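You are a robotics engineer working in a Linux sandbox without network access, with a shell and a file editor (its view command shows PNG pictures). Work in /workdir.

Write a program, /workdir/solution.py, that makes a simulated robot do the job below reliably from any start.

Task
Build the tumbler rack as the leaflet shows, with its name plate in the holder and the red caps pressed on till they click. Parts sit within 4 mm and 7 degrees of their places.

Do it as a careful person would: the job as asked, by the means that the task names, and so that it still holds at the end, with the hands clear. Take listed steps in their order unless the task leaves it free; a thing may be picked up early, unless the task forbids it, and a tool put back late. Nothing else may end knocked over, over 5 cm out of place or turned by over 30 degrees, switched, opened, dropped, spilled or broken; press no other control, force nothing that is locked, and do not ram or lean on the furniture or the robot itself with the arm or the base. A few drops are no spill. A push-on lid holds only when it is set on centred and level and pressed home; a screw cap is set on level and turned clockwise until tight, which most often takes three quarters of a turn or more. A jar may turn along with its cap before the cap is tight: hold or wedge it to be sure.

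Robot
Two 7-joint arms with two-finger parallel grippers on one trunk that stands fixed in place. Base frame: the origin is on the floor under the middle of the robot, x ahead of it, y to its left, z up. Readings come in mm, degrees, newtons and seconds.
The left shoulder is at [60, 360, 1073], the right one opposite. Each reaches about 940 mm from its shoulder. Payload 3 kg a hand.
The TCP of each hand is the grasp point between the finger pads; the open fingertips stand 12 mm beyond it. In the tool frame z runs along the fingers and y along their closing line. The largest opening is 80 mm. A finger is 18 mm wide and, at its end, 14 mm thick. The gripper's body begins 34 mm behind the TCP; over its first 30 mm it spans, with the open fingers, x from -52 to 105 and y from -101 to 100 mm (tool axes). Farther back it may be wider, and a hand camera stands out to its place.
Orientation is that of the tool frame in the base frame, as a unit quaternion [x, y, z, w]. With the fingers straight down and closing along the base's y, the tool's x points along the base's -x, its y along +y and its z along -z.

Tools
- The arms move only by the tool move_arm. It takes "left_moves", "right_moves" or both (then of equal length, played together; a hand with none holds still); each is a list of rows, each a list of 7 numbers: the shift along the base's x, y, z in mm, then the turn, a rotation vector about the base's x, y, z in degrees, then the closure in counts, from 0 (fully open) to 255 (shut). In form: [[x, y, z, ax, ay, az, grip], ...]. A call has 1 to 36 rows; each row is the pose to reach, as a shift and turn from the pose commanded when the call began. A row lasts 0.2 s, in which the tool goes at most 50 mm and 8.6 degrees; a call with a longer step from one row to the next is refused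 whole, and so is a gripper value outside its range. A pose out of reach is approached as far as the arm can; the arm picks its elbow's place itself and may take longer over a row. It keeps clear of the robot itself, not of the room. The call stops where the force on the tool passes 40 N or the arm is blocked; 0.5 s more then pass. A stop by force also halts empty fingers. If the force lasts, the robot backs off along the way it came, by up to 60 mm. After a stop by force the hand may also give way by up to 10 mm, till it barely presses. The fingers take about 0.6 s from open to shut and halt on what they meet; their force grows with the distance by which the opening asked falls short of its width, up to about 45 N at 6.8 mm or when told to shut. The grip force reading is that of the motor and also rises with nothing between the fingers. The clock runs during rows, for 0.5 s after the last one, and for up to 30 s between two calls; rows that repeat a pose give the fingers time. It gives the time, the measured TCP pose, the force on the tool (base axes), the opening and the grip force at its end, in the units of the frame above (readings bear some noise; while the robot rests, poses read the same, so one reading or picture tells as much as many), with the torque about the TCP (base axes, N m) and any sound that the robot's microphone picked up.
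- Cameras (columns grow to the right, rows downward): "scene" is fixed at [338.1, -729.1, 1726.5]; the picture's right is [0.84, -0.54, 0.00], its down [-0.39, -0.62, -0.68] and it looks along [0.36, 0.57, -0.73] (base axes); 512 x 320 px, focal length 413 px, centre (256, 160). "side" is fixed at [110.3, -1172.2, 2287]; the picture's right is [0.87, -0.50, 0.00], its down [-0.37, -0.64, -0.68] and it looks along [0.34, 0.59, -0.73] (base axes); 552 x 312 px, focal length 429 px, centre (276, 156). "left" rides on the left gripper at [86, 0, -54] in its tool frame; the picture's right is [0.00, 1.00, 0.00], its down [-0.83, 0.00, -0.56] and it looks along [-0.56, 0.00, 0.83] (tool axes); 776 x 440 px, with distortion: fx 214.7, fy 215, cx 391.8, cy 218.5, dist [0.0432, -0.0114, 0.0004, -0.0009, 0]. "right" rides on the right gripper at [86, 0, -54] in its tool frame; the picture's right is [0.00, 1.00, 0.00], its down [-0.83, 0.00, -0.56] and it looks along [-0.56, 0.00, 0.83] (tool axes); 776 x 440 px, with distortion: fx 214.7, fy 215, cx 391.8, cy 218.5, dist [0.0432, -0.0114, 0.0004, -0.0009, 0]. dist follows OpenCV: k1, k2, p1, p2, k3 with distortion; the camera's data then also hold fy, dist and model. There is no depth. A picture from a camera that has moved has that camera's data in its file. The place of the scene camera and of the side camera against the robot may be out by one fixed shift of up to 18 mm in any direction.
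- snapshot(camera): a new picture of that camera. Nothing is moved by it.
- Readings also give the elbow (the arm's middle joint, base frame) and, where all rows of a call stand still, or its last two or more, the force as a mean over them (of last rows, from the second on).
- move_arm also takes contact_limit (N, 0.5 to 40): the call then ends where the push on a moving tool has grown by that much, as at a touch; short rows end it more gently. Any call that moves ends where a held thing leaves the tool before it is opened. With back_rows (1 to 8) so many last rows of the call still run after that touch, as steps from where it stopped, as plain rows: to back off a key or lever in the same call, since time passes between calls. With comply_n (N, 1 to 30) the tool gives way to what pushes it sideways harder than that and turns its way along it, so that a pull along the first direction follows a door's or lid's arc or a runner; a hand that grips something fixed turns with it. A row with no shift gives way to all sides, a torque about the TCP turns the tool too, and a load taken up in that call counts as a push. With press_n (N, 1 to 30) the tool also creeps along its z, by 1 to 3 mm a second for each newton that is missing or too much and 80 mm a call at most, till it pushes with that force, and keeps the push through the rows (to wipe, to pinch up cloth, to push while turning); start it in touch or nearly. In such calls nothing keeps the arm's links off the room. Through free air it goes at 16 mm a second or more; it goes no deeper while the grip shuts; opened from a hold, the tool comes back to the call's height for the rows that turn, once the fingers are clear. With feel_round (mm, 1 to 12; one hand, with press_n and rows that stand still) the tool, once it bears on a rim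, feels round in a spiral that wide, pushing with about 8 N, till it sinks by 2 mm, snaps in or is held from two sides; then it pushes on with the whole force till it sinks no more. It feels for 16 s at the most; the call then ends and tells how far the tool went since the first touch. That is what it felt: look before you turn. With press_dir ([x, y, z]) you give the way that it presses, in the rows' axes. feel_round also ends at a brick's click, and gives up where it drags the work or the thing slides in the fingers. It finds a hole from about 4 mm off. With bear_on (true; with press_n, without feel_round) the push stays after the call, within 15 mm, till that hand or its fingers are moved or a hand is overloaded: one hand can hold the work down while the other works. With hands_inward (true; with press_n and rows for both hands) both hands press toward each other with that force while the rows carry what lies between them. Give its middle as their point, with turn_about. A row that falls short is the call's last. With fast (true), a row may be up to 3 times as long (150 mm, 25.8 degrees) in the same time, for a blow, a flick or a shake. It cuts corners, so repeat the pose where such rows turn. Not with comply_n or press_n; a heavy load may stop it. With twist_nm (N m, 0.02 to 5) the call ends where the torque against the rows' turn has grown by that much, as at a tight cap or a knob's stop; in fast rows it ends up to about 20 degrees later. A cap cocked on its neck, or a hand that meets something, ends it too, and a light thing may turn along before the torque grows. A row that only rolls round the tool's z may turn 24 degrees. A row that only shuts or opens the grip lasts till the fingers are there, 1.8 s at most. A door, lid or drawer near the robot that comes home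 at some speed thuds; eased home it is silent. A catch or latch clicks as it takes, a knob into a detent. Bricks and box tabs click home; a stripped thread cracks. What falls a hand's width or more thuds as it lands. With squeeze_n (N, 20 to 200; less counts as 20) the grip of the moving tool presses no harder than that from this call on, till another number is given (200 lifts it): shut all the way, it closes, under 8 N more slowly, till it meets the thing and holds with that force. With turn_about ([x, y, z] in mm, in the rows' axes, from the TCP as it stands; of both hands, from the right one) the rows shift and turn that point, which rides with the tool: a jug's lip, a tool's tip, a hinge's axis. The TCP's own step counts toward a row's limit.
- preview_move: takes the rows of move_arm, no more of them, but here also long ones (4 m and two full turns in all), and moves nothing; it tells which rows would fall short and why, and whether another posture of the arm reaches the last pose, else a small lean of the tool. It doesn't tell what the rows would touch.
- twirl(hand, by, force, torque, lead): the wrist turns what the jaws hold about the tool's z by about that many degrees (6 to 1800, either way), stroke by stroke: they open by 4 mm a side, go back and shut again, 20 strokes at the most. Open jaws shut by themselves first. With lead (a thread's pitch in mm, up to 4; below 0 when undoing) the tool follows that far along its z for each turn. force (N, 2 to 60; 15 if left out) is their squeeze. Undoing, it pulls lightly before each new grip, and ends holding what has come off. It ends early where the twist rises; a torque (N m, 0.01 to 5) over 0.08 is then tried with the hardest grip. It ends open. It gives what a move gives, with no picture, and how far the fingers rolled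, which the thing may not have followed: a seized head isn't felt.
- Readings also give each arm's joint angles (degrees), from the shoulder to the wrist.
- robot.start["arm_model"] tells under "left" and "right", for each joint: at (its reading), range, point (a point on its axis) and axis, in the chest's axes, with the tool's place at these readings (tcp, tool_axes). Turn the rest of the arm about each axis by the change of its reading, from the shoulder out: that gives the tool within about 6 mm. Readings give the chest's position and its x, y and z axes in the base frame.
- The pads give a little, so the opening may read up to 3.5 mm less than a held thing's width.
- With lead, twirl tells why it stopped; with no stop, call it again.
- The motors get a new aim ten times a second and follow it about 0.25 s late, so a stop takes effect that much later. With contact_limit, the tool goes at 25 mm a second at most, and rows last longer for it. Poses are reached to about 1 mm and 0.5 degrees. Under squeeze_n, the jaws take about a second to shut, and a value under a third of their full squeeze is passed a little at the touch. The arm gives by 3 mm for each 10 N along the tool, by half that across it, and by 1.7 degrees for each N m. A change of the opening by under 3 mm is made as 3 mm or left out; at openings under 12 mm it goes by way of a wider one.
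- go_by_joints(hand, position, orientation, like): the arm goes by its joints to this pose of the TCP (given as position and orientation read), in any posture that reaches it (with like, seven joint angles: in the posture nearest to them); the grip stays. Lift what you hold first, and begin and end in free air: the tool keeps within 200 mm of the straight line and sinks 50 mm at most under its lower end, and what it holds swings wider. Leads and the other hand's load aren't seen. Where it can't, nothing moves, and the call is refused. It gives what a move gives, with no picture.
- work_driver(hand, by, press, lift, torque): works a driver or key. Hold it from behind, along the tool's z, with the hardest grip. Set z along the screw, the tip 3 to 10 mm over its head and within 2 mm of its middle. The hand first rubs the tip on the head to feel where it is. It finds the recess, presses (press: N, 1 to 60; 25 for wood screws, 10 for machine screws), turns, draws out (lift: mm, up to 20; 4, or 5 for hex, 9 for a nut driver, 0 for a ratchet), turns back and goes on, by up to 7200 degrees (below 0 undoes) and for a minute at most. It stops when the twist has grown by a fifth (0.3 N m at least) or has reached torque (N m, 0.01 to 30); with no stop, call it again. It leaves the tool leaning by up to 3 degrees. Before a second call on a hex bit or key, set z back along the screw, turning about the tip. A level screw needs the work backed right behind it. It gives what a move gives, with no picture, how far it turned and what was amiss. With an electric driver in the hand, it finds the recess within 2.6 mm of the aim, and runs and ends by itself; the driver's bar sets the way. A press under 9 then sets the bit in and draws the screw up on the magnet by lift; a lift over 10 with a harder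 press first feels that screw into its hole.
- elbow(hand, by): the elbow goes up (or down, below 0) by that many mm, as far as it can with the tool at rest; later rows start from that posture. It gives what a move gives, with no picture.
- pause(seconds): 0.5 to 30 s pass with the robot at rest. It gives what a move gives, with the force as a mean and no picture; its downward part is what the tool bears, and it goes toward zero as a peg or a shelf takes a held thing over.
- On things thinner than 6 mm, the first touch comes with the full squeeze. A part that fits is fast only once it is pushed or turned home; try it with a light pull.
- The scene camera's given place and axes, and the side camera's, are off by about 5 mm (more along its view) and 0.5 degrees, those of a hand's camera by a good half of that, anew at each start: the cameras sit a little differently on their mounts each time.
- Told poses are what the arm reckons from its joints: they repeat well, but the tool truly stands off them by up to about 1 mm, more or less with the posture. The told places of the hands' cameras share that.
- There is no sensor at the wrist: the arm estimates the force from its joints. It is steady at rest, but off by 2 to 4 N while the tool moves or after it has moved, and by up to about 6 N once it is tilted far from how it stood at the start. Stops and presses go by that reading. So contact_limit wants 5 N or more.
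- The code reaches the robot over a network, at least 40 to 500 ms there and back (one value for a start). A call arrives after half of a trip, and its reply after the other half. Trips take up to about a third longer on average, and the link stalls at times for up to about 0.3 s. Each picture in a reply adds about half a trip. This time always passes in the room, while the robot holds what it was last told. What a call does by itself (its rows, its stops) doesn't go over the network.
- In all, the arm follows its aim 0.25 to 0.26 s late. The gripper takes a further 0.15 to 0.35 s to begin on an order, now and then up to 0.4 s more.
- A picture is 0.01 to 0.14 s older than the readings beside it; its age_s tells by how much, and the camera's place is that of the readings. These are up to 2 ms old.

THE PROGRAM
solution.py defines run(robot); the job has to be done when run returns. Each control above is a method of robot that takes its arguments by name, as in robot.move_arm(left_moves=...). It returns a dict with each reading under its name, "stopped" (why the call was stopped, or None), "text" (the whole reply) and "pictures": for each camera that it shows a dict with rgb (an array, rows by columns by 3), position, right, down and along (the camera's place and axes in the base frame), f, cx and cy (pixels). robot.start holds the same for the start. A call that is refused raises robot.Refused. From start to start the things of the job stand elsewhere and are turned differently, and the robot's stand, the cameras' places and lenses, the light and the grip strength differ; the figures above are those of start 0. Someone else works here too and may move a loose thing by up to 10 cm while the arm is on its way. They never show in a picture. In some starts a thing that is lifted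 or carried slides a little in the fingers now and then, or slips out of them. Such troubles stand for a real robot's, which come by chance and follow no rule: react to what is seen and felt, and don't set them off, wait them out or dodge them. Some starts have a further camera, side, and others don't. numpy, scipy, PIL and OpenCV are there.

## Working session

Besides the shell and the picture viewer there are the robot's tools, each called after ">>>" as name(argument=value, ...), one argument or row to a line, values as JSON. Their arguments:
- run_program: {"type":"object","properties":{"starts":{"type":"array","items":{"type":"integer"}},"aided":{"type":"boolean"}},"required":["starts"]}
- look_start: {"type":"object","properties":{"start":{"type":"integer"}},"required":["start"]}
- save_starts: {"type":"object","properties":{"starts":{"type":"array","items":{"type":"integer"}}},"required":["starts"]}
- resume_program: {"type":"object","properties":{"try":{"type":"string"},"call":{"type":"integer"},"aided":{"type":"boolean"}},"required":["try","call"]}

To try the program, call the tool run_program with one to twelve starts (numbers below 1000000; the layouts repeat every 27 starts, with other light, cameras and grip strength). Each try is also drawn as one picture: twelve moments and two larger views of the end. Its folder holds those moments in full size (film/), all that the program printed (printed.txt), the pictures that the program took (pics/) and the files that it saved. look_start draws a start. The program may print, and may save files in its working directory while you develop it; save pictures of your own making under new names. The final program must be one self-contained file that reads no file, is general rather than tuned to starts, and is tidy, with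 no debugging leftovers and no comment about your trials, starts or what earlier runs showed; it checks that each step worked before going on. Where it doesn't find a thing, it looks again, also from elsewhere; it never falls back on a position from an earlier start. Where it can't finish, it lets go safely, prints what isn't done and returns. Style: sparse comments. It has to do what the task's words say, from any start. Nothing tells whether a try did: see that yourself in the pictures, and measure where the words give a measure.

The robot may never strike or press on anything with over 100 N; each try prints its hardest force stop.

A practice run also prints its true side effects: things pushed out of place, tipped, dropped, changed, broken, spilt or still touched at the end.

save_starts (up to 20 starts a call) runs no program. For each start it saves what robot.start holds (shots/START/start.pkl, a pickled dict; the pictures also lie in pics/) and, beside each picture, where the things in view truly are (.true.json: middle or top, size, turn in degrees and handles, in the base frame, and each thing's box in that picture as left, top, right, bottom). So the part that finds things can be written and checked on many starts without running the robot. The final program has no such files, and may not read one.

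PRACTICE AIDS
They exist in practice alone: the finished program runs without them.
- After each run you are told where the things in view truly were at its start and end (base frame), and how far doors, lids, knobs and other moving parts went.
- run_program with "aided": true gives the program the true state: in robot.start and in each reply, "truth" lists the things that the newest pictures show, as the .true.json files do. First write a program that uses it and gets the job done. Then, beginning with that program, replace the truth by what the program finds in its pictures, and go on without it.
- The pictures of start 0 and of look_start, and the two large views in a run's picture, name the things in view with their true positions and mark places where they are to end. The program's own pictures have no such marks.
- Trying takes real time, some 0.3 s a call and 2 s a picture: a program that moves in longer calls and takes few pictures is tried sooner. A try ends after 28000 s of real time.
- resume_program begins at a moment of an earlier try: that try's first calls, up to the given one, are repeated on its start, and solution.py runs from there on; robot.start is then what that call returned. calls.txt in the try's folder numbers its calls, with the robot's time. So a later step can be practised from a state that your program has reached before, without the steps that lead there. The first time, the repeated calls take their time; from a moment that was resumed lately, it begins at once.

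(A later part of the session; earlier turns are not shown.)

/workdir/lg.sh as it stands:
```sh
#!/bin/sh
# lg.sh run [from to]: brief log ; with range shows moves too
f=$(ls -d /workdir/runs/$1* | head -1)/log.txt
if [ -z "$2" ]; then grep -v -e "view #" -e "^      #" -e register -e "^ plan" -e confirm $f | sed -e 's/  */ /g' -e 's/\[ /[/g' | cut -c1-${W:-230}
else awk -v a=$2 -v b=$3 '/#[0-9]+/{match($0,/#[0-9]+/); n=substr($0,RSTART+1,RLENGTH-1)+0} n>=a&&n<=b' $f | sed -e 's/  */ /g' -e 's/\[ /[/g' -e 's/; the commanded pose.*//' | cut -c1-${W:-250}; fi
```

```bash
cd /workdir && cat src/40_find.py
```

```text
# ---------------------------------------------------------------- finding things

def lattice(low, high, step):
    return np.stack(np.meshgrid(*[np.arange(a, b + 0.01, step) for a, b in zip(low, high)], indexing="ij"), -1)


def best_fit(fits):
    return max(fits, key=lambda fit: fit.score)


def polished(shape, fit_from, guesses, ways=range(6)):
    """The best fit from the guesses, jolted along and about the shape's axes while that betters it."""
    half = shape.high - shape.middle
    jolts = np.diag(np.r_[5, 5, 5, np.degrees(5 / np.maximum(np.roll(half, 1), np.roll(half, 2)))])[list(ways)]
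    best = best_fit(map(fit_from, guesses))
    for _ in range(5):
        middle = best.pose @ shift(*shape.middle)
        new = best_fit(fit_from(middle @ moved(np.eye(4), jolt) @ shift(*-shape.middle)) for jolt in [*jolts, *-jolts])
        if new.score < best.score + 0.005:
            break
        best = new
    return best


def match_pattern(views, measure, height, pattern, radius, yaws, across):
    """Poses on the table, best first, at which pattern(x, y) matches a measure of the pictures at a height."""
    points = lattice((440, across[0], TABLE + height), (1020, across[1], TABLE + height), 2.0)[:, :, 0]
    image = 0
    for view in views:
        pixels, clear = view.sees(points)
        image = image + measure(view, pixels) * clear
    local = lattice((-radius, -radius, 0), (radius, radius, 0), 2.0)[:, :, 0]
    found = []
    for yaw in yaws:
        x, y, _ = apply(turn(Z * -yaw), local).transpose(2, 0, 1)
        match = cv2.filter2D(np.float32(image), -1, np.float32(pattern(x, y)), borderType=cv2.BORDER_CONSTANT)
        peaks = np.argwhere(match == ndimage.maximum_filter(match, 7))
        for at in map(tuple, peaks[np.argsort(-match[tuple(peaks.T)])[:6]]):
            found.append((match[at], upright(*points[at][:2], TABLE, yaw)))
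    return [pose for _, pose in sorted(found, key=lambda f: -f[0])]


def contrast(view, pixels):
    light = np.log(sample(view.rgb, pixels).mean(-1) + 15)
    return np.clip(light - cv2.GaussianBlur(light, (0, 0), 5), -0.25, 0.25)


def whiteness(view, pixels):
    """From -1 for dark grey to 1 for the table's white; 0 for colours."""
    saturation, value = (sample(channel, pixels) for channel in view.hsv[1:])
    return np.clip(6 * (value / np.percentile(view.hsv[2], 92) - 0.72), -1, 1) * (saturation < 0.17)


def on_right_bars(fit_from, fit):
    """A fit to the floor's grid may be out by whole bars; steps on while that betters it."""
    for _ in range(5):
        other = best_fit(fit_from(fit.pose @ shift(*step)) for step in fourfold([(GRID, 0), (GRID, GRID), (2 * GRID, 0)]))
        if other.score < fit.score + 0.02 or other.count < 200:
            break
        fit = other
    return fit


def find_floor(view, shape=FLOOR, yaw=0.0):
    """Seeks the floor's grid all over one picture; its turn is found within 45 degrees of yaw."""
    def bars(x, y):
        waves = np.maximum(np.cos(x * 2 * np.pi / GRID), np.cos(y * 2 * np.pi / GRID))
        return (waves - 0.4) * (np.maximum(abs(x), abs(y)) < 108)

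    def fit_from(pose):
        return Fit(shape, pose, [view], (5, 5, 4, 0.5, 0.5, 2), reaches=(3, 2, 2))

    guesses = match_pattern([view], contrast, FLOOR_TOP, bars, 156, yaw + np.arange(-45, 45, 1.5), (-340, 340))[:6]
    return on_right_bars(fit_from, best_fit(map(fit_from, guesses)))


def find_mat(views, across, screens):
    def dark_patch(x, y):
        out = np.maximum(abs(x) - MAT.high[0], abs(y) - MAT.high[1])
        return np.sign(out) * (abs(out) < 14)

    guess = match_pattern(views, whiteness, MAT_TOP, dark_patch, 220, np.arange(-16, 17), across)[0]
    return polished(MAT, lambda pose: Fit(MAT, pose, views, (4, 4, 0.1, 0.01, 0.01, 2), screens, (4, 2)),
                    [guess @ shift(y=y) for y in (-12, -6, 0, 6, 12)], (0, 1, 5))


def find_table_edge(views, mat, inward, along):
    """Where the table's white begins on the way in to a mat."""
    line = mat[:3, 3] - np.arange(400, 136, -2)[:, None] * inward
    seen = [(view, *view.sees(line[:, None] + np.arange(0, 200, 4)[:, None] * along)) for view in views]
    white = sum(whiteness(view, pixels) * clear for view, pixels, clear in seen).sum(1)
    return line[ndimage.gaussian_filter1d(white, 3, order=1).argmax()] @ inward


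def grid_seen(view, floor):
    """The pixels of the floor's grid, and those at which its holes do show."""
    holes = np.zeros(view.rgb.shape[:2], np.float32)
    for x, y in itertools.product(np.arange(-4.5, 5) * GRID, repeat=2):
        pixels, within = view.project(apply(floor, [(*at, FLOOR_TOP) for at in square(GRID / 2 - 3, x, y)]))
        if within.all():
            cv2.fillConvexPoly(holes, np.int32(pixels.round()), 1)

    def near(image):
        return cv2.GaussianBlur(image, (0, 0), 4)

    dark, light = near(holes) - holes, view.hsv[2] - near(view.hsv[2])
    grid = cv2.morphologyEx(holes, cv2.MORPH_CLOSE, np.ones((13, 13))) > 0
    return grid, grid & (near(dark * light) > 0.4 * np.sqrt(near(dark ** 2) * near(light ** 2)))


def colour_evidence(view, colour, same):
    """Per pixel: whether it speaks for or against a further thing of that colour."""
    mask = view.mask(colour)
    image = np.where(mask, ~view.shows(grown(same, 1)), -1.5)
    image[(view.rgb.min(-1) > 250) & ndimage.binary_closing(mask, iterations=5) & ~mask] = 0
    return image


def morphed(image, operation, size):
    return cv2.morphologyEx(np.float32(image), operation, cv2.getStructuringElement(cv2.MORPH_ELLIPSE, (size, size)))


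def white_evidence(view, table, things, unknown):
    """The same for a thing as white as the table, which shows by edges that the darker things do not explain."""
    _, saturation, value = view.hsv
    bare, unknown = view.shows(table) & ~view.shows(things), view.shows(join([view.screens, unknown]))
    plain = morphed(bare, cv2.MORPH_GRADIENT, 11) + morphed(unknown, cv2.MORPH_DILATE, 11) == 0
    grey = np.clip((0.14 - cv2.blur(saturation, (3, 3))) / 0.05, 0, 1)
    light = morphed(np.maximum(grey * value / np.percentile(value, 92), 0.5), cv2.MORPH_OPEN, 3)
    edges = plain & (morphed(np.log(light), cv2.MORPH_GRADIENT, 3) > 0.08)
    return np.where(morphed(edges, cv2.MORPH_CLOSE, 41) > 0, grey, -1.5 * plain)


def likely_poses(shape, views, images, space, level):
    """Lists of poses (standing, lying, leaning) in which the shape lies within its colour in all the pictures."""
    def votes(points, least=-2):
        total = 0
        for view, image in zip(views, images):
            pixels, within = view.project(points)
            vote, limit = np.moveaxis(sample(image, pixels), -1, 0)
            total = total + np.maximum(vote, least) * within * (norm(points - view.eye) < limit)
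        return total

    def rate(poses):
        return votes(probes @ poses[:, :3, :3].transpose(0, 2, 1) + poses[:, None, :3, 3], -2 * (weights > 0)) @ weights

    def likeliest(points, count):
        return points[np.argsort(-votes(points))[:count]]

    def scattered(points, rolls):
        poses = np.tile(np.eye(4), (len(rolls), 1, 1))
        poses[:, :3, :3] = Rotation.from_euler("xz", np.c_[rolls, random.uniform(0, 360, len(rolls))], True).as_matrix()
        poses[:, :3, 3] = random.choice(likeliest(points, len(rolls) // 5), len(rolls))
        return poses

    def across(points):
        """A pose that lies along a flat patch of the points."""
        first = random.choice(points)
        near = points[norm(points - first) < 1.6 * radius] - first
        patch = near[abs(near @ unit(np.cross(*random.choice(near, 2)))) < 6]
        _, short, long = np.linalg.eigh(np.cov(patch.T, bias=True))[1].T
        return np.vstack([np.c_[long, np.cross(short, long), short, first + patch.mean(0)], [0, 0, 0, 1]])

    def refined(pose, stiffness):
        up = pose[2, :3]
        for size in np.geomspace(max(4, radius / 10), 0.7, 14):
            tries = np.tile(pose, (120, 1, 1))
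            spins = Rotation.from_rotvec(random.normal(0, size, (119, 3)) / arms)
            tries[1:, :3, :3] = pose[:3, :3] @ spins.as_matrix()
            tries[1:, :3, 3] += random.normal(0, size, (119, 3))
            rates = rate(tries) - stiffness * norm(tries[:, 2, :3] - up)
            pose = tries[rates.argmax()]
        return rates.max(), pose @ shift(*-centre)

    random = np.random.default_rng(0)
    centre, radius = (shape.skin.min(0) + shape.skin.max(0)) / 2, norm(shape.size) / 2
    probes, arms = np.vstack([shape.skin, shape.halo]) - centre, np.sqrt(radius ** 2 - shape.size ** 2 / 4)
    weights = np.array([sign / len(points) for sign, points in ((1, shape.skin), (-1, shape.halo)) for _ in points])
    feet = space[space[:, 2] == TABLE]
    feet[:, 2] = level(feet)
    count = 20000 if shape in PANELS else 8000
    leaning = scattered(space, random.uniform(0, 360, count))
    if shape in PANELS:
        clouds = [likeliest(space, size) for size in (300, 800, 2000)]
        leaning = np.concatenate([leaning, [across(cloud) for cloud in clouds * 400]])
    for poses, stiffness in ((scattered(feet + Z * centre[2], np.zeros(count)), 0.5),
                             (scattered(feet + Z * (centre[1] + shape.high[1]), np.full(count, 90)), 0.5), (leaning, 0)):
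        poses, found = poses[np.argsort(-rate(poses))], []
        while len(poses) and len(found) < (4 if stiffness else 8):
            found.append(refined(poses[0], stiffness))
            poses = poses[norm(poses[:, :3, 3] - poses[0, :3, 3]) > 28]
        yield [pose for rating, pose in sorted(found, key=lambda f: -f[0]) if rating > 0.2]


def plates_on_edge(views, floor, unknown, across):
    """Groups of poses under white streaks; a plate that stands is in shade but for its top edge."""
    def streaks(view):
        white = view.hsv[2] * (1 - view.hsv[1])
        white = np.maximum(white / np.percentile(white, 92), 0.75)
        return np.minimum(10 * morphed(white, cv2.MORPH_TOPHAT, 13), 1) * ~grid_seen(view, floor)[1] * ~view.shows(unknown)

    def bar(x, y):
        out = np.maximum(abs(x) - PLATE.high[0], abs(y) - 3)
        return np.where(out < 0, 1, -0.4 * (out < 6))

    images = {view: streaks(view) for view in views}
    for height in range(42, 80, 4):
        top = match_pattern(views, lambda view, pixels: sample(images[view], pixels),
                            height, bar, 40, range(0, 180, 5), across)[0]
        yield [raised(top, height) @ turn([lean, spin, 0]) @ shift(z=-PLATE.size[2])
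               for lean, spin in ((0, 0), (0, -14), (0, 14), (-20, 0), (20, 0), (-40, 0), (40, 0))]


def upmost_axis(pose):
    axes = np.vstack([pose[:3, :3].T, -pose[:3, :3].T])
    return axes[axes[:, 2].argmax()]


def rested(shape, pose, level):
    """The nearest pose in which the shape rests flat on what is under it."""
    up = upmost_axis(pose)
    flat = moved(pose @ shift(*shape.middle), np.r_[0, 0, 0, unit(np.cross(up, Z)) * np.degrees(np.arccos(min(up[2], 1)))])
    height = level(flat[:3, 3])
    flat = flat @ shift(*-shape.middle)
    return shift(z=height - apply(flat, corners(shape.boxes))[:, 2].min()) @ flat


def either_end(shape, pose):
    ends = [pose] if shape in (CAP, PLATE) else [pose, pose @ shape.swung(X * 180, Z * (58 if shape is POST else 39))]
    return [end for end in ends if shape is not POST or tilt_of(end) < 165]


def variants(shape, pose, level):
    """Poses that the colour alone does not tell from this one."""
    if shape is CAP:
        level_pose = shift(*apply(pose, CAP.middle) - CAP.middle)
        return [pose] + [level_pose @ CAP.swung([*lean, 0]) for lean in [(0, 0), *circle(20, 6)]]
    if shape is PLATE:
        spun = [pose @ PLATE.swung(Y * spin) for spin in range(0, 180, 15)]
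        return spun + [rested(shape, p, level) @ shift(*off) for p in spun[::6] for off in CORNERS * (4, 2, 4)]
    ends = either_end(shape, pose)
    if shape is POST:
        return [p @ turn(Z * yaw) for end in ends for p in (end, rested(shape, end, level)) for yaw in range(0, 80, 22)]
    return [end @ shift(x) for end in ends for x in (-14, -7, 0, 7, 14)]


def lettering(pose, views, screens):
    """How plainly the plate's name shows as a dark line; below zero if it shows as on a plate upside down."""
    ink = np.zeros(2)
    for view in views:
        facing = unit(view.eye - apply(pose, PLATE.middle)) @ pose[:3, 1]
        points = [(x, 2.5 * np.sign(facing), z + beside)
                  for z in (37.5, 12.5) for beside in (-7, 0, 7) for x in range(-22, 23, 2)]
        pixels, clear = view.sees(apply(pose, points), grown(screens, 1))
        below, line, above = np.log(sample(view.hsv[2], pixels) + 0.02).reshape(2, 3, -1).swapaxes(0, 1)
        ink += facing ** 2 * np.median(np.clip((below + above) / 2 - line, 0, 0.3) * clear.reshape(2, 3, -1).all(1), 1)
    return (ink[0] - ink[1]) * (ink.max() > 5 * ink.min())


def right_way_up(pose, views):
    """A cap's rims look the same either way up; the hole in its underside tells."""
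    if tilt_of(pose) > 90:
        pose = pose @ CAP.swung(X * 180, Z * 6)
    points = [(x, y, 12) for x, y in [*circle(3, 8), *circle(10, 8)]]
    hole = 0.0
    for view in views:
        pixels, clear = view.sees(apply(pose, points))
        light = sample(view.hsv[2], pixels)
        facing = max(0, unit(view.eye - pose[:3, 3]) @ pose[:3, 2]) ** 2 * clear.all()
        hole += facing * np.sign(0.85 * np.sort(light[8:])[1] - light[:8].min())
    return pose @ CAP.swung(X * 180, Z * 6) if hole > 0 else pose


def fit_anywhere(shape, pose, views, slack, screens, frame=None):
    """A fit with little to go by; the plate's name counts toward its score."""
    fit = Fit(shape, pose, views, slack, screens, (4, 2), frame)
    if shape is PLATE:
        fit.score += min(2.5 * abs(lettering(fit.pose, views, screens)), 0.1)
    return fit


def fit_loose(shape, guesses, views, screens, level):
    """Fits a loose part, as resting flat unless a leaning pose suits the pictures clearly better."""
    def fit_from(pose, slack=(3, 3, 3, 8, 8, 8)):
        return fit_anywhere(shape, pose, views, slack, screens, shift(*apply(pose, shape.middle)))

    flat = polished(shape, lambda pose: fit_from(rested(shape, pose, level), (4, 4, 1, 0.5, 0.5, 8)), guesses)
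    leaning = polished(shape, fit_from, [*guesses, flat.pose]) if flat.score < 0.8 else flat
    return leaning if leaning.score > flat.score + 0.1 else flat


def fit_seated(shape, home, views, screens):
    return best_fit(Fit(shape, home @ shift(y=y), views, (1, 1, 0.5, 1, 0.4, 1), screens, (4, 2), home) for y in (0, -1, 1))


def clamped(shape, held, gap):
    """The nearest pose in the tool's frame that pads at this gap allow."""
    if abs(held[1, 2]) > 0.7:
        return held @ shift(z=inv(held)[2, 3] - shape.middle[2]) if abs(held[1, 2]) > 0.99 else held
    pinch = apply(inv(held), (0, 0, 0))
    across = held[1, :3].copy()
    across[2] = 0
    widths = (shape.high - shape.low)[:2]
    flat = np.argmax(abs(across))
    if shape is not CAP and abs(gap - widths[flat]) < 1.5:
        across[1 - flat] = 0
    across = unit(across)
    spin = Rotation.align_vectors([Y], [held[:3, :3] @ across])[0].as_rotvec(degrees=True)
    return shift(y=pinch @ across) @ turn(spin) @ held


def fit_held(shape, held, tool, gap, views, screens, play=0.3):
    """Fits a part in the fingers, where it may have slid or swung."""
    def fit_from(pose):
        return Fit(shape, tool @ clamped(shape, inv(tool) @ pose, gap), views, (2, 0.7, 4, twist, 6, twist), screens,
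                   frame=plumb, play=play)

    plumb = tool @ turn(Y * np.degrees(np.arctan2(tool[2, 0], tool[2, 2])))
    twist = 4 if shape is POST and gap > 29.5 or abs(held[1, 2]) > 0.7 else 0.8
    guesses = [raised(tool @ turn(Y * swing) @ held, -sag) for sag in range(0, 30, 7) for swing in (0, -12, 12)]
    still = fit_from(tool @ held)
    slid = polished(shape, fit_from, guesses, (0, 1, 2, 4) if shape in PANELS else range(6 if shape.period else 5))
    LOG('  still', still.score, 'slid', slid.score)  # DEV
    return still if (slid.score - still.score) * slid.count < 3 else slid


def coloured(shape, pose, views, screens):
    """The share of the shape's visible skin that shows its colour."""
    if shape.colour not in COLOURS:
        return 0.5
    seen = [(view, *view.sees(apply(pose, shape.skin), screens)) for view in views]
    shown = np.concatenate([sample(np.float32(view.mask(shape.colour)), pixels)[clear] for view, pixels, clear in seen])
    return shown.sum() / max(len(shown), 1)


def is_there(shape, fit, views, screens):
    return fit.score > 0.38 and fit.score + coloured(shape, fit.pose, views, screens) > 1.1


def calibrate(sightings):
    """The cameras' mounts, the floor's pose and the misfit, from (hand, tool pose, floor as its camera saw it)."""
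    def unpack(x):
        return {hand: moved(MOUNT, x[6 * k:6 * k + 6]) for k, hand in enumerate(HANDS)}, upright(*x[12:])

    def misses(x):
        mounts, floor = unpack(x)
        steps = [step_between(floor, tool @ mounts[hand] @ seen) / [0.8, 0.8, 0.8, 0.15, 0.15, 0.15]
                 for hand, tool, seen in sightings]
        return np.r_[np.ravel(steps), x[:12] / np.tile([3, 3, 3, 0.4, 0.4, 0.4], 2), (x[14] - TABLE) / 0.5]

    first = sightings[0][1] @ MOUNT @ sightings[0][2]
    result = least_squares(misses, np.r_[np.zeros(12), first[:3, 3], yaw_of(first)], loss="soft_l1", f_scale=2)
    LOG('calib', result.x, abs(result.fun[:6 * len(sightings)]).max())  # DEV
    return *unpack(result.x), abs(result.fun[:6 * len(sightings)]).max()
```

```bash
cd /workdir && W=200 ./lg.sh 040_start2327 | grep -n "post cap" | cut -c1-200; echo; W=200 ./lg.sh 040_start2575 | grep -n "post cap" | cut -c1-200
```

```text
18: found post cap [824. -279.6 748.2] yaw 1.6 tilt 0.0 0.89 149 0.99 0 []
19: found post cap [774.2 -368. 748. ] yaw -17.7 tilt 0.1 0.86 145 0.99 0 []
20: found post cap [761.6 -486.6 739.8] yaw -0.1 tilt 0.1 0.82 98 0.95 0 []
21: found post cap [939.8 -376.9 743.4] yaw 23.0 tilt 13.9 0.84 117 0.92 0 []
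119:PLAN post cap right 207.19 from [774.2 -368. 748. ] yaw -17.7 tilt 0.1 to [817. 117.7 844. ] yaw 30.2 tilt 0.0 seat grasp [0. 0. 16.8] (34, 52) [-22. -34. 0. 147.] [10. -39. 0. 195.] 157.76 12.59
125:PLAN post cap right 202.81 from [824. -279.6 748.2] yaw 1.6 tilt 0.0 to [818.3 -117.4 844. ] yaw 0.1 tilt 0.0 seat grasp [0. 0. 15.2] (34, 52) [0. -10. 0. 2.] [0. -10. 0. 0.] 62.47 43.66
131:PLAN post cap right 201.81 from [761.6 -486.6 739.8] yaw -0.1 tilt 0.1 to [582.2 117.9 844. ] yaw 0.1 tilt 0.0 seat grasp [0. 0. 13.8] (34, 52) [-0. -0. 0. 90.] [0. 0. -0. 90.] 84.58 99.41
137:SETBACK no way is found to bring the next post cap to its place 
147: found post cap [938.5 -376.6 744.1] yaw 17.0 tilt 15.4 0.73 359 0.86 0 []
148:PLAN post cap right 216.25 from [938.5 -376.6 744.1] yaw 17.0 tilt 15.4 to [582.6 -118.9 844. ] yaw -29.8 tilt 0.0 seat grasp [-3.4 0.9 17.9] (34, 44) [1. -37. 0. 182.] [-37. -37. 0. 135.] 5.67 25

18: found post cap [762.7 -315.8 748.5] yaw -0.6 tilt 0.0 0.79 146 0.97 0 []
19: found post cap [765. -211. 748.1] yaw -16.4 tilt 0.1 0.75 149 0.93 0 []
20: found post cap [776.5 -491. 740.4] yaw -2.5 tilt 0.0 0.71 113 0.87 0 []
21: found post cap [938.9 -425.3 743.1] yaw -1.9 tilt 13.3 0.69 106 0.59 0 []
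123:PLAN post cap right 206.91 from [762.7 -315.8 748.5] yaw -0.6 tilt 0.0 to [813.5 117.5 844. ] yaw 45.1 tilt 0.0 seat grasp [0. 0. 16.8] (34, 52) [-20. -34. 0. 149.] [10. -39. 0. 195.] 165.91 15.56
133:PLAN post cap right 202.49 from [765. -211. 748.1] yaw -16.4 tilt 0.1 to [813.9 -120.2 844. ] yaw -14.8 tilt 0.0 seat grasp [0. 0. 15.2] (34, 52) [7. -7. 0. 44.] [7. -7. 0. 45.] 104.72 46.40
139:PLAN post cap right 202.68 from [776.5 -491. 740.4] yaw -2.5 tilt 0.0 to [576.9 116.8 844. ] yaw 75.2 tilt 0.0 seat grasp [0. 0. 13.8] (34, 52) [-0. 0. 0. -77.] [0. -0. 0. 0.] 69.14 103.99
145:SETBACK no way is found to bring the next post cap to its place 
156: found post cap [935.8 -424.8 745.2] yaw -0.6 tilt 14.6 0.69 310 0.77 0 []
157:PLAN post cap right 215.96 from [935.8 -424.8 745.2] yaw -0.6 tilt 14.6 to [577.4 -118.7 844. ] yaw -29.9 tilt 0.0 seat grasp [-3.4 0.9 17.9] (34, 44) [-16. -37. 0. 168.] [-37. -37. 0. 135.] 6.57 
```

```bash
cd /workdir && cat src/70_plan.py
```

```text
# ---------------------------------------------------------------- planning

Grasp = collections.namedtuple("Grasp", "pose width opening cost")  # pose: the tool in the part's frame
Plan = collections.namedtuple("Plan", "hand part grasp seat target next_grasp", defaults=[None] * 3)
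STAND_OFF = 55


def skimming(point, heading, pitch):
    """A tool pose above the point, with the lowest corner of its fingertips at that height."""
    return raised(tool_at(point, heading, pitch), 15.3 * np.cos(np.radians(abs(pitch) - 36.2)))


def post_grasps():
    holds = ((82, 0, 22, 0), (82, 0, 12, 1), (91, 0, 9, 3), (80, 5, 16, 2), (78, 11, 10, 4),
             (58, 4, 16, 3), (58, 11, 10, 4), (30, 4, 16, 4), (34, 11, 10, 5))  # height, set back, play, cost
    skews = ((0, 28, 0), (45, 39.6, 3), (25, 37.2, 6), (65, 37.2, 6))  # heading, width, cost
    for side, pitch in itertools.product(range(0, 360, 90), [*range(-70, 71, 10), *wrap(np.arange(90, 271, 20))]):
        for (z, back, play, cost), (skew, width, extra) in itertools.product(holds, skews):
            yield Grasp(tool_at((0, 0, z), side + skew, pitch) @ shift(z=-back), width, width + play,
                        cost + extra + min(abs(pitch), 90) / 30 + (pitch < 0))
        if abs(pitch) > 80:
            yield Grasp(tool_at((0, 0, 4), side, pitch) @ shift(z=-3), 16, 30, 10)


def cap_grasps():
    pitches = (0, 10, 20, 28, 38, 46, -20, -30, -35, -40, -45, -52, -57, -62)
    for heading, pitch, (rise, opening) in itertools.product(range(0, 360, 15), pitches, ((1.5, 52), (1.5, 42), (3.2, 44))):
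        cost = abs(pitch) / 15 + (pitch < 0) + rise / 2 + (opening < 50)
        yield Grasp(CAP.swung(X * 180) @ skimming((0, 0, rise), heading, pitch), 34, opening, cost + 4)
        for back in (0, 3.5, 6.5) if abs(pitch) > 25 and opening > 42 else (0,):
            yield Grasp(turn(Z * heading) @ skimming((-back * np.sign(pitch), 0, rise), 0, pitch),
                        34, opening, cost + back ** 2 / 16)
    for heading, back in itertools.product(range(0, 360, 15), (3, 8)):
        for pitch in (-120, -90, -60, 60, 90, 120):
            yield Grasp(tool_at((0, 0, 6), heading, pitch) @ shift(z=-back), 34, 46, 4 + back / 4)
        for roll in (-90, 90):
            yield Grasp(tool_at(CAP.middle, heading, 90) @ upright(0, 0, -back - 5, roll), 15, 25, 5 + back / 4)


def span_grasps(shape, spots, heading, pitches):
    """Grasps of a flat part from edge to edge, for when it lies on a face."""
    width = shape.size[0 if heading else 2]
    depths = [(0, 0.6 - shape.high[1], 2), (0, -7, 1), (0, -13, 0)]  # skew, depth of the fingertips, cost
    depths += [(skew * side, depth, cost) for side in (-1, 1)
               for skew, depth, cost in ((5, -4, 3), (10, -7, 3), (10, -14, 1), (16, -11, 4), (16, -18, 2))]
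    for face, (x, z), about, pitch, (skew, depth, cost) in itertools.product((-90, 90), spots, (0, 180), pitches, depths):
        frame = shift(x, 0, z) @ turn(X * face) @ turn(Z * (heading + about)) @ turn(X * skew)
        yield Grasp(frame @ skimming((0, 0, depth), 0, pitch), width, width + 8, 3 + cost + abs(pitch) / 20 + abs(x) / 18)


def plate_grasps():
    for (heading, width), pitch in itertools.product(((0, 5), (90, 60), (180, 5), (270, 60)), range(-60, 61, 10)):
        yield Grasp(tool_at((0, 0, 42), heading, pitch), width, width + 16, abs(pitch) / 12 + width / 30)
    for heading, pitch in itertools.product((0, 180), range(0, 360, 20)):
        yield Grasp(tool_at(PLATE.middle, heading, pitch) @ shift(z=-23), 5, 17, 5)
    yield from span_grasps(PLATE, ((0, 25), (-16, 25), (16, 25)), 0, (0, -20, 20, -35, 35))
    yield from span_grasps(PLATE, ((0, 11), (0, 25), (0, 35)), 90, (0, -20, 20, -35, 35, -45, 45))


def panel_grasps(shape):
    width, top = shape.size[1:]
    for x, heading, pitch in itertools.product((0, -18, 18, -60, 60), (0, 180), range(-40, 41, 10)):
        yield Grasp(tool_at((x, 0, top - 10 + abs(pitch) / 10), heading, pitch), width, 16, abs(pitch) / 12 + abs(x) / 25)
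    for point, heading, pitch in itertools.product(face_band(104, 3, top - 3, 26), (0, 180), range(0, 360, 22)):
        yield Grasp(tool_at(point, heading, pitch), width, 16, 5 + abs(point[0]) / 40)
    yield from span_grasps(shape, [(x, top / 2) for x in (0, -18, 18, -52, 52, -77, 77, -96, 96)], 0, (0, -20, 20, -35, 35))


@functools.cache
def grasps(shape):
    """The ways to hold a shape, best first."""
    found = panel_grasps(shape) if shape in PANELS else {POST: post_grasps, CAP: cap_grasps, PLATE: plate_grasps}[shape]()
    return sorted((g for g in found if clearance(placed(g.pose, PALM), shape.boxes, 3) > 2), key=lambda g: g.cost)


def from_above(grasp):
    return grasp.pose[2, 2] < -0.15


def ways_round(shape):
    return [turn(Z * yaw) for yaw in range(0, 360, shape.period or 15)]


def way_out(tool):
    """The direction in which open fingers best leave what lies between them."""
    closing = tool[:3, 1]
    return unit(Z - closing * closing[2]) if abs(closing[2]) < 0.7 and tool[2, 2] < -0.1 else -tool[:3, 2]


def swept(tool, gap, direction):
    return join(placed(moved(tool, direction * by), hand_boxes(gap)) for by in (0, 12, 30, STAND_OFF))


def strain(hand, tool):
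    """What a tool pose costs the arm; infinite where it is out of reach."""
    reach = spare_reach(hand, tool)
    if reach < 2.5 or tool[2, 2] > 0.2 or reach > 400:
        return np.inf
    twist, roll = wrist_angles(hand, tool)
    stretch = 25 / (reach + 3) + 3 * max(5 - reach, 0)
    return stretch + 25 / (164 - abs(roll)) + (twist / 90) ** 4 if abs(roll) < 156 and twist < 120 else np.inf


def fingertip_at(point, heading, lean):
    """A tool pose whose shut fingertips touch the point from above."""
    tool = moved(tool_at(point, heading), np.r_[0, 0, 0, lean])
    return tool @ shift(*np.clip(20 * tool[2, :3], -1, 1) * (9, 12, 12.3))


def straddle(plan):
    """Tool poses that bring the fingers round a part; one that barely fits is first pushed by one finger."""
    tool, grasp = plan.part.pose @ plan.grasp.pose, plan.grasp.pose
    if plan.grasp.opening <= OPEN:
        return [tool]
    skew = grasp[2, 1] * grasp[2, 2]
    side = -np.sign(skew if abs(skew) > 0.01 else tool[2, 1] + 1e-6)
    second_tip = apply(grasp, [(x, -side * OPEN / 2, 12) for x in (-9, 9)])[:, 1] * np.sign(grasp[1, 2])
    roll = np.degrees((second_tip.max() + plan.part.shape.high[1] + 5) / 92)
    tip = shift(0, side * 52, 12)
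    return [tool @ shift(y=side * out) @ tip @ turn(X * side * by) @ inv(tip)
            for by, out in ((roll, 3), (roll, -3.5), (0, -4.5))]


def route(hand, start, goal, body, things, laden):
    """Rows that lead over the things to a goal; a load is kept low, if need be by a way round."""
    def over(vias):
        poses = np.array([start] + way(hand, [start, *vias, goal], 9, 2.6))
        lowest = np.full(len(poses), min(start[2, 3], goal[2, 3])) if low else poses[:, 2, 3].copy()
        poses[:, 2, 3], heights = 0, lowest.copy()
        boxes = np.array([placed(pose, body) for pose in poses])
        blocked = np.arange(len(poses))
        while len(blocked) and heights.max() < 1100:
            lifted = boxes[blocked]
            lifted[:, :, 0, 2] += heights[blocked, None]
            blocked = blocked[clearances(join(lifted), things, margin).reshape(len(blocked), -1).min(1) < margin]
            heights[blocked] += 8
        heights[[0, -1]] = np.maximum(heights[[0, -1]], (start[2, 3], goal[2, 3]))
        apart = abs(np.subtract.outer(*[np.arange(len(poses))] * 2))
        poses[:, 2, 3] = (heights - 15 * np.maximum(apart - 3, 0)).max(1)
        strained = vias and max(strain(hand, pose) for pose in poses) == np.inf
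        return np.inf if strained else (poses[:, 2, 3] - lowest + 40).sum(), list(poses)

    stride, margin = (28, 14) if laden else (45, 22)
    low = laden and max(start[2, 2], goal[2, 2]) < -0.6
    if close_to(start, goal, 15, 8):
        return way(hand, [start, goal])
    halfway = way(hand, [start, goal], 5, 2)
    halfway = halfway[len(halfway) // 2]
    detours = [[moved(halfway, np.r_[x - halfway[0, 3], y, 0])] for x in (640, 720, 800) for y in (-90, 0, 90)]
    poses = min(map(over, [[], *detours] if low else [[]]), key=lambda option: option[0])[1]
    rows = poses[:1]
    for pose, following in zip(poses[1:], poses[2:]):
        if not close_to(rows[-1], following, stride, 8):
            rows.append(pose)
    return halting(hand, [start, poses[0]], stride) + rows[1:] + poses[-1:] * 2 + way(hand, [poses[-1], goal], stride)


def cheapest(branches, limit=np.inf):
    """The cheapest plan, with its cost, in a tree whose forks are iterators of (added cost, branch)."""
    order = itertools.count()
    queue = [(0.0, next(order), branches)]
    while queue:
        cost, _, branch = heapq.heappop(queue)
        if isinstance(branch, Plan):
            return cost, branch
        for extra, further in branch:
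            if cost + extra < limit:
                heapq.heappush(queue, (cost + extra, next(order), further))
    return np.inf, None


class Planner:
    """Finds how to get a part to a seat: straight, by way of the table, or by way of the other hand."""

    def __init__(self, scene, shape, shunned):
        self.scene, self.shape, self.shunned = scene, shape, shunned
        self.solid, self.things = join([scene.ground, scene.rack_boxes()]), join([scene.ground, scene.screens()])
        self.verges = grown(scene.ground[1:], (4, 4, 0))
        self.others = functools.cache(lambda part: join([scene.fixtures] + [p.boxes for p in scene.loose if p is not part]))
        self.free_seats, self.spots, self.takers, self.pushers = map(
            functools.cache, (self.find_seats, self.find_spots, self.find_takers, self.find_pushers))

    def effort(self, hand, tool):
        return strain(hand, tool) + 8 * sum(close_to(tool, pose, 10, 14) for pose in self.shunned[hand])

    def crowding(self, boxes, part):
        if clearance(boxes, self.solid, 2) < 0.3:
            return np.inf
        room = clearance(boxes, self.others(part), 12)
        return (12 - room) ** 2 / 30 + 2 * (clearance(boxes, self.verges, 0) < 0) if room > 0.5 else np.inf

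    def cramp(self, hand, *tools):
        """The cost of bringing the forearm near to things."""
        room = clearance(join(wrist_boxes(hand, tool) for tool in tools), self.things, 28)
        return 28 - room if room > 4 else np.inf

    def picks(self, parts, then):
        def reach(plan):
            tool = plan.part.pose @ plan.grasp.pose
            yield self.effort(plan.hand, tool), room(plan, tool)

        def room(plan, tool):
            boxes = join([swept(tool, plan.grasp.opening, way_out(tool)), swept(tool, plan.grasp.width, Z)])
            yield self.crowding(boxes, plan.part) + self.cramp(plan.hand, tool), then(plan)

        for part, hand, grasp in itertools.product(parts, HANDS, grasps(self.shape)):
            yield grasp.cost, reach(Plan(hand, part, grasp))

    def hardship(self, parts):
        """The cost of just taking up the easiest of the parts."""
        return cheapest(self.picks(parts, lambda plan: [(0, plan)]))[0]

    def openings(self):
        """The first moves; parts that have fallen on the rack or on other parts come before the rest."""
        scene, parts = self.scene, self.scene.at_hand(self.shape)
        rack = placed(scene.floor, box(-140, 140, -140, 140, 0, 200))
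        fallen = [part for part in parts if clearance(part.boxes, join(
            [rack] + [placed(shift(z=25), other.boxes) for other in scene.loose if other is not part])) < -1]
        return [(0, self.moves(fallen)), (200, self.moves([part for part in parts if part not in fallen]))]

    def moves(self, parts):
        """To take one of the parts, or to shove one that lies or leans badly."""
        lying = [part for part in parts if self.shape is CAP or abs(part.pose[2, 2]) < 0.8]
        hardship = self.hardship(parts)
        shove = cheapest(self.shoves(lying), hardship - 3)[1] if hardship > (11 if self.shape in PANELS else 9) else None
        yield 0, shove or self.picks(parts, self.onward)
        yield 40, self.rightings([part for part in parts if self.shape.period == 180
                                  and abs(part.pose[2, 2]) > 0.6 and tilt_of(part.pose) > 6])
        yield 100, self.shoves(lying if hardship < np.inf else [])

    def onward(self, plan):
        yield 0, self.to_seats(plan)
        yield 5, self.to_spots(plan)
        yield 12, self.to_other_hand(plan)

    def to_place(self, plan, seat, pose):
        def room(target):
            tool = target @ plan.grasp.pose
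            boxes = join([placed(tool, finger_boxes(plan.grasp.width)), swept(tool, plan.grasp.width + 14, Z)])
            yield self.crowding(boxes, plan.part) + self.cramp(plan.hand, tool), plan._replace(seat=seat, target=target)

        for target in pose @ ways_round(self.shape) if from_above(plan.grasp) else ():
            swing = abs(wrap(yaw_of(target @ inv(plan.part.pose))))
            yield self.effort(plan.hand, target @ plan.grasp.pose) + swing / 200, room(target)

    def to_seats(self, plan):
        for rank, seat in enumerate(self.free_seats(plan.part)):
            yield 7 * rank ** 0.5, self.to_place(plan, seat, self.scene.floor @ seat.pose)

    def to_spots(self, plan):
        for cost, spot in self.spots():
            yield cost, self.to_place(plan, None, spot)

    def find_seats(self, part):
        """The open seats that no other loose part lies across, the farthest first."""
        floor, home = self.scene.floor, SHOULDER["left" if self.shape in PANELS else "right"]
        seats = [seat for seat in self.scene.open_seats(self.shape)
                 if clearance(placed(floor, grown(seat.boxes, seat.depth * Z)), self.others(part)) > -1]
        return sorted(seats, key=lambda seat: -norm(apply(floor, seat.middle) - home))

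    def find_spots(self):
        """Free places to stand a part on, each with the cost of taking it on from there."""
        scene, shape = self.scene, self.shape
        spots = []
        for x, y in [(0, 0), *itertools.product((-112, -75, -40, 10), (-290, -240, -195, 190, 240))]:
            middle = scene.floor[:3, 3] + (x, y, 0)
            levels = scene.level(middle + CORNERS * 22)
            for yaw in {POST: (0, 30, 60), CAP: (0,)}.get(shape, ()):
                spot = upright(*middle[:2], levels[0], yaw_of(scene.floor) + yaw)
                if not np.ptp(levels) and clearance(placed(spot, grown(shape.boxes, [22, 22, -1])), scene.screens()) > 0:
                    near_edge = (x < -50) * shape.size[2] / 15
                    spots.append((cheapest(self.picks([Part(shape, spot)], self.to_seats), 25)[0] + near_edge, spot))
        return spots

    def find_takers(self, hand, part):
        """The grasps with which a hand may take a part over, each with the cost of going on with it."""
        takers = [(grasp.cost + cheapest(self.to_seats(Plan(hand, part, grasp)))[0], grasp)
                  for grasp in itertools.islice(filter(from_above, grasps(self.shape)), 100)]
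        return sorted((taker for taker in takers if taker[0] < np.inf), key=lambda taker: taker[0])

    def to_other_hand(self, plan):
        def room(grasp):
            return swept(grasp.pose, min(grasp.width + 20, OPEN), -grasp.pose[:3, 2])

        giver = room(plan.grasp)
        takers = (taker for taker in self.takers(OTHER[plan.hand], plan.part) if clearance(giver, room(taker[1]), 9) > 8)
        for cost, grasp in itertools.islice(takers, 4):
            yield cost, self.meetings(plan._replace(next_grasp=grasp))

    def overhang(self, part, pose, point):
        """How far a point lies outside of the places where the part, so posed, bears on things."""
        outline = apply(pose, self.shape.edges[:, :3])
        feet = np.float32(outline[inside(outline, grown(join([self.solid, self.others(part)]), 3.5)), :2])
        return max(0, -cv2.pointPolygonTest(cv2.convexHull(feet), tuple(point[:2]), True)) if len(feet) else np.inf

    def find_pushers(self, part):
        """The ways to set shut fingertips on a part without tipping it, best first."""
        middle, sides = part.middle, (part.pose[:3, :3] * self.shape.size).T[np.argsort(-self.shape.size)[:2]]
        shares = [(-0.25, 0), (0.25, 0), *itertools.product((-0.42, 0.42), (0, -0.3, 0.3))]
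        if self.shape is CAP:
            middle, sides, shares = middle + 7 * part.pose[2, 2] * part.pose[:3, 2], 34 * np.eye(2, 3), circle(0.12, 6)
        leans = [-pitch * turn(Z * toward)[:3, 1]
                 for pitch in (15, 24, 31, 38, 48) for toward in (-70, -30, 0, 30, 70)] + [0 * Y]
        pushers = []
        for share in [(0, 0), *shares]:
            if abs(share[0]) > 0.3 and len(pushers) >= 40:
                break
            above = middle + share @ sides + 300 * Z
            point = above - Z * free_sight(above, -Z[None], part.boxes)
            tipping = min(self.overhang(part, part.pose, point), norm(share @ sides)) / 3
            for hand, heading, lean in itertools.product(HANDS, range(0, 360, 15), leans):
                tool = fingertip_at(point, heading, lean)
                cost = self.effort(hand, tool) + 4 * norm(share) + tipping + norm(lean) / 20
                if cost < np.inf and self.crowding(swept(tool, 0, Z), part) < np.inf:
                    pushers.append((cost, hand, tool, share @ sides))
        return sorted(pushers, key=lambda pusher: pusher[0])

    def push(self, hand, part, tool, step):
        """The plan, if there is room for it, that draws a part along under shut fingertips."""
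        tools = [moved(tool, by) for by in np.linspace(0, step, int(norm(step) / 12) + 2)]
        if strain(hand, tools[-1]) < np.inf:
            boxes = join(placed(tool, hand_boxes(0)) for tool in tools)
            yield (self.crowding(boxes, part) + self.cramp(hand, *tools) / 3,
                   Plan(hand, part, Grasp(inv(part.pose) @ tool, 0, 0, 0), target=moved(part.pose, step)))

    def rightings(self, parts):
        """Plans that draw the top edge of a flat part away from what it leans on."""
        size = self.shape.size
        for part, share, hand, heading, lean, aside in itertools.product(
                parts, (0, -0.1, 0.1, -0.3, 0.3), HANDS, range(0, 360, 90), range(-45, 46, 15), (2, 4, 6)):
            face = part.pose[:3, 1] * np.copysign(1, part.pose[2, 1])
            away = unit(face * (1, 1, 0))
            top = apply(part.pose, self.shape.middle + size * (share, *np.copysign(0.5, part.pose[2, 1:3])))
            tool = fingertip_at(top + aside * away, yaw_of(part.pose) + heading, lean * away)
            if self.scene.is_safe(part.middle + away * size[2]) and self.crowding(swept(tool, 0, Z), part) < np.inf:
                yield (self.effort(hand, tool) + 8 * abs(share) + abs(lean) / 20 + aside / 2,
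                       self.push(hand, part, tool, away * size[2] * (face[2] + 0.25)))

    def shoves(self, parts):
        """Plans that drag a part under the fingertips to where it can be taken."""
        def slide(part, step):
            up = upmost_axis(part.pose)
            steps = np.linspace(0, step, int(norm(step) / 12) + 2)
            underside = corners(part.boxes)[:, 2].max() - abs(up @ part.pose[:3, :3]) @ self.shape.size - TABLE
            climbs = np.clip(steps @ up / -up[2], 0, MAT_TOP * (underside > MAT_TOP + 1))[:, None] * Z
            things = join([self.solid, self.others(part)])
            path = join(placed(moved(part.pose, by), self.shape.boxes) for by in steps + climbs)
            rub = (clearances(things, part.boxes, 0) - clearances(things, path, 0)).max()
            for cost, *_ in self.pushers(part)[:1] if rub < 6 else ():
                yield cost + (rub > 1.5) * (10 + 2 * rub), prospects(part, step, cost)

        def prospects(part, step, least):
            target = moved(part.pose, step)
            flat = rested(self.shape, target, self.scene.level)
            sinks = (self.overhang(part, target, part.middle + step)
                     and clearance(placed(flat, self.shape.boxes), self.solid) > -2)
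            after = Part(self.shape, flat if sinks else target)
            domed = self.shape is CAP  # fingertips slide off unless they bear behind its top
            ways = [(cost + 3 * domed * max(offset @ unit(step) + 2, 0), self.push(hand, part, tool, step))
                    for cost, hand, tool, offset in self.pushers(part)]
            cost, plan = cheapest(sorted(ways, key=lambda option: option[0])[:150])
            if plan:
                yield cost - least, ease(plan, after)

        def ease(plan, after):
            scene = copy.copy(self.scene)
            scene.loose = [part for part in scene.loose if part is not plan.part]
            yield min(Planner(scene, self.shape, self.shunned).hardship([after]) / 3,
                      10 + abs(after.middle[0] - 680) / 10), plan

        comb = self.scene.mats["left"]  # a drag across its teeth takes the mat along
        headings = [*range(0, 360, 15), 176, 184]
        for part, heading, distance in itertools.product(parts, headings, (20, 35, 60, 100, 150, 200)):
            step = turn(Z * heading)[:3, 0] * distance
            on_comb = lies_over(part.middle, comb, MAT) and part.middle[2] > TABLE + 25
            if self.scene.is_safe(part.middle + step) and not (on_comb and abs(step @ comb[:3, 1]) > 20):
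                yield distance / (12 if self.shape is CAP else 50), slide(part, step)

    def meetings(self, plan):
        """Poses in the air at which both hands can hold the part, each coming from its own side."""
        def room(target):
            limbs = [join([placed(target @ pose, PALM), arm_boxes(hand, target @ pose)]) for hand, pose in holds.items()]
            if clearance(*limbs) > 5 and clearance(join(limbs + [placed(target, self.shape.boxes)]), things) > 25:
                yield 0, plan._replace(target=target)

        holds = {plan.hand: plan.grasp.pose, OTHER[plan.hand]: plan.next_grasp.pose}
        things = self.scene.screens(plan.part)
        square_on = shift(*-self.shape.middle)
        between = apply(holds["left"], -207 * Z) - apply(holds["right"], -207 * Z)
        square_on = turn(Rotation.align_vectors([Y], [between])[0].as_rotvec(degrees=True)) @ square_on
        y = self.scene.floor[1, 3] - (0 if self.shape in PANELS else 200)
        for z, yaw, roll in itertools.product((950, 1030), (0, -30, 30), range(0, 360, 20)):
            target = upright(680, y, z, yaw) @ turn(Y * roll) @ square_on
            yield sum(self.effort(hand, target @ pose) + 1 + (target @ pose)[2, 2]
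                      for hand, pose in holds.items()) / 3, room(target)
```

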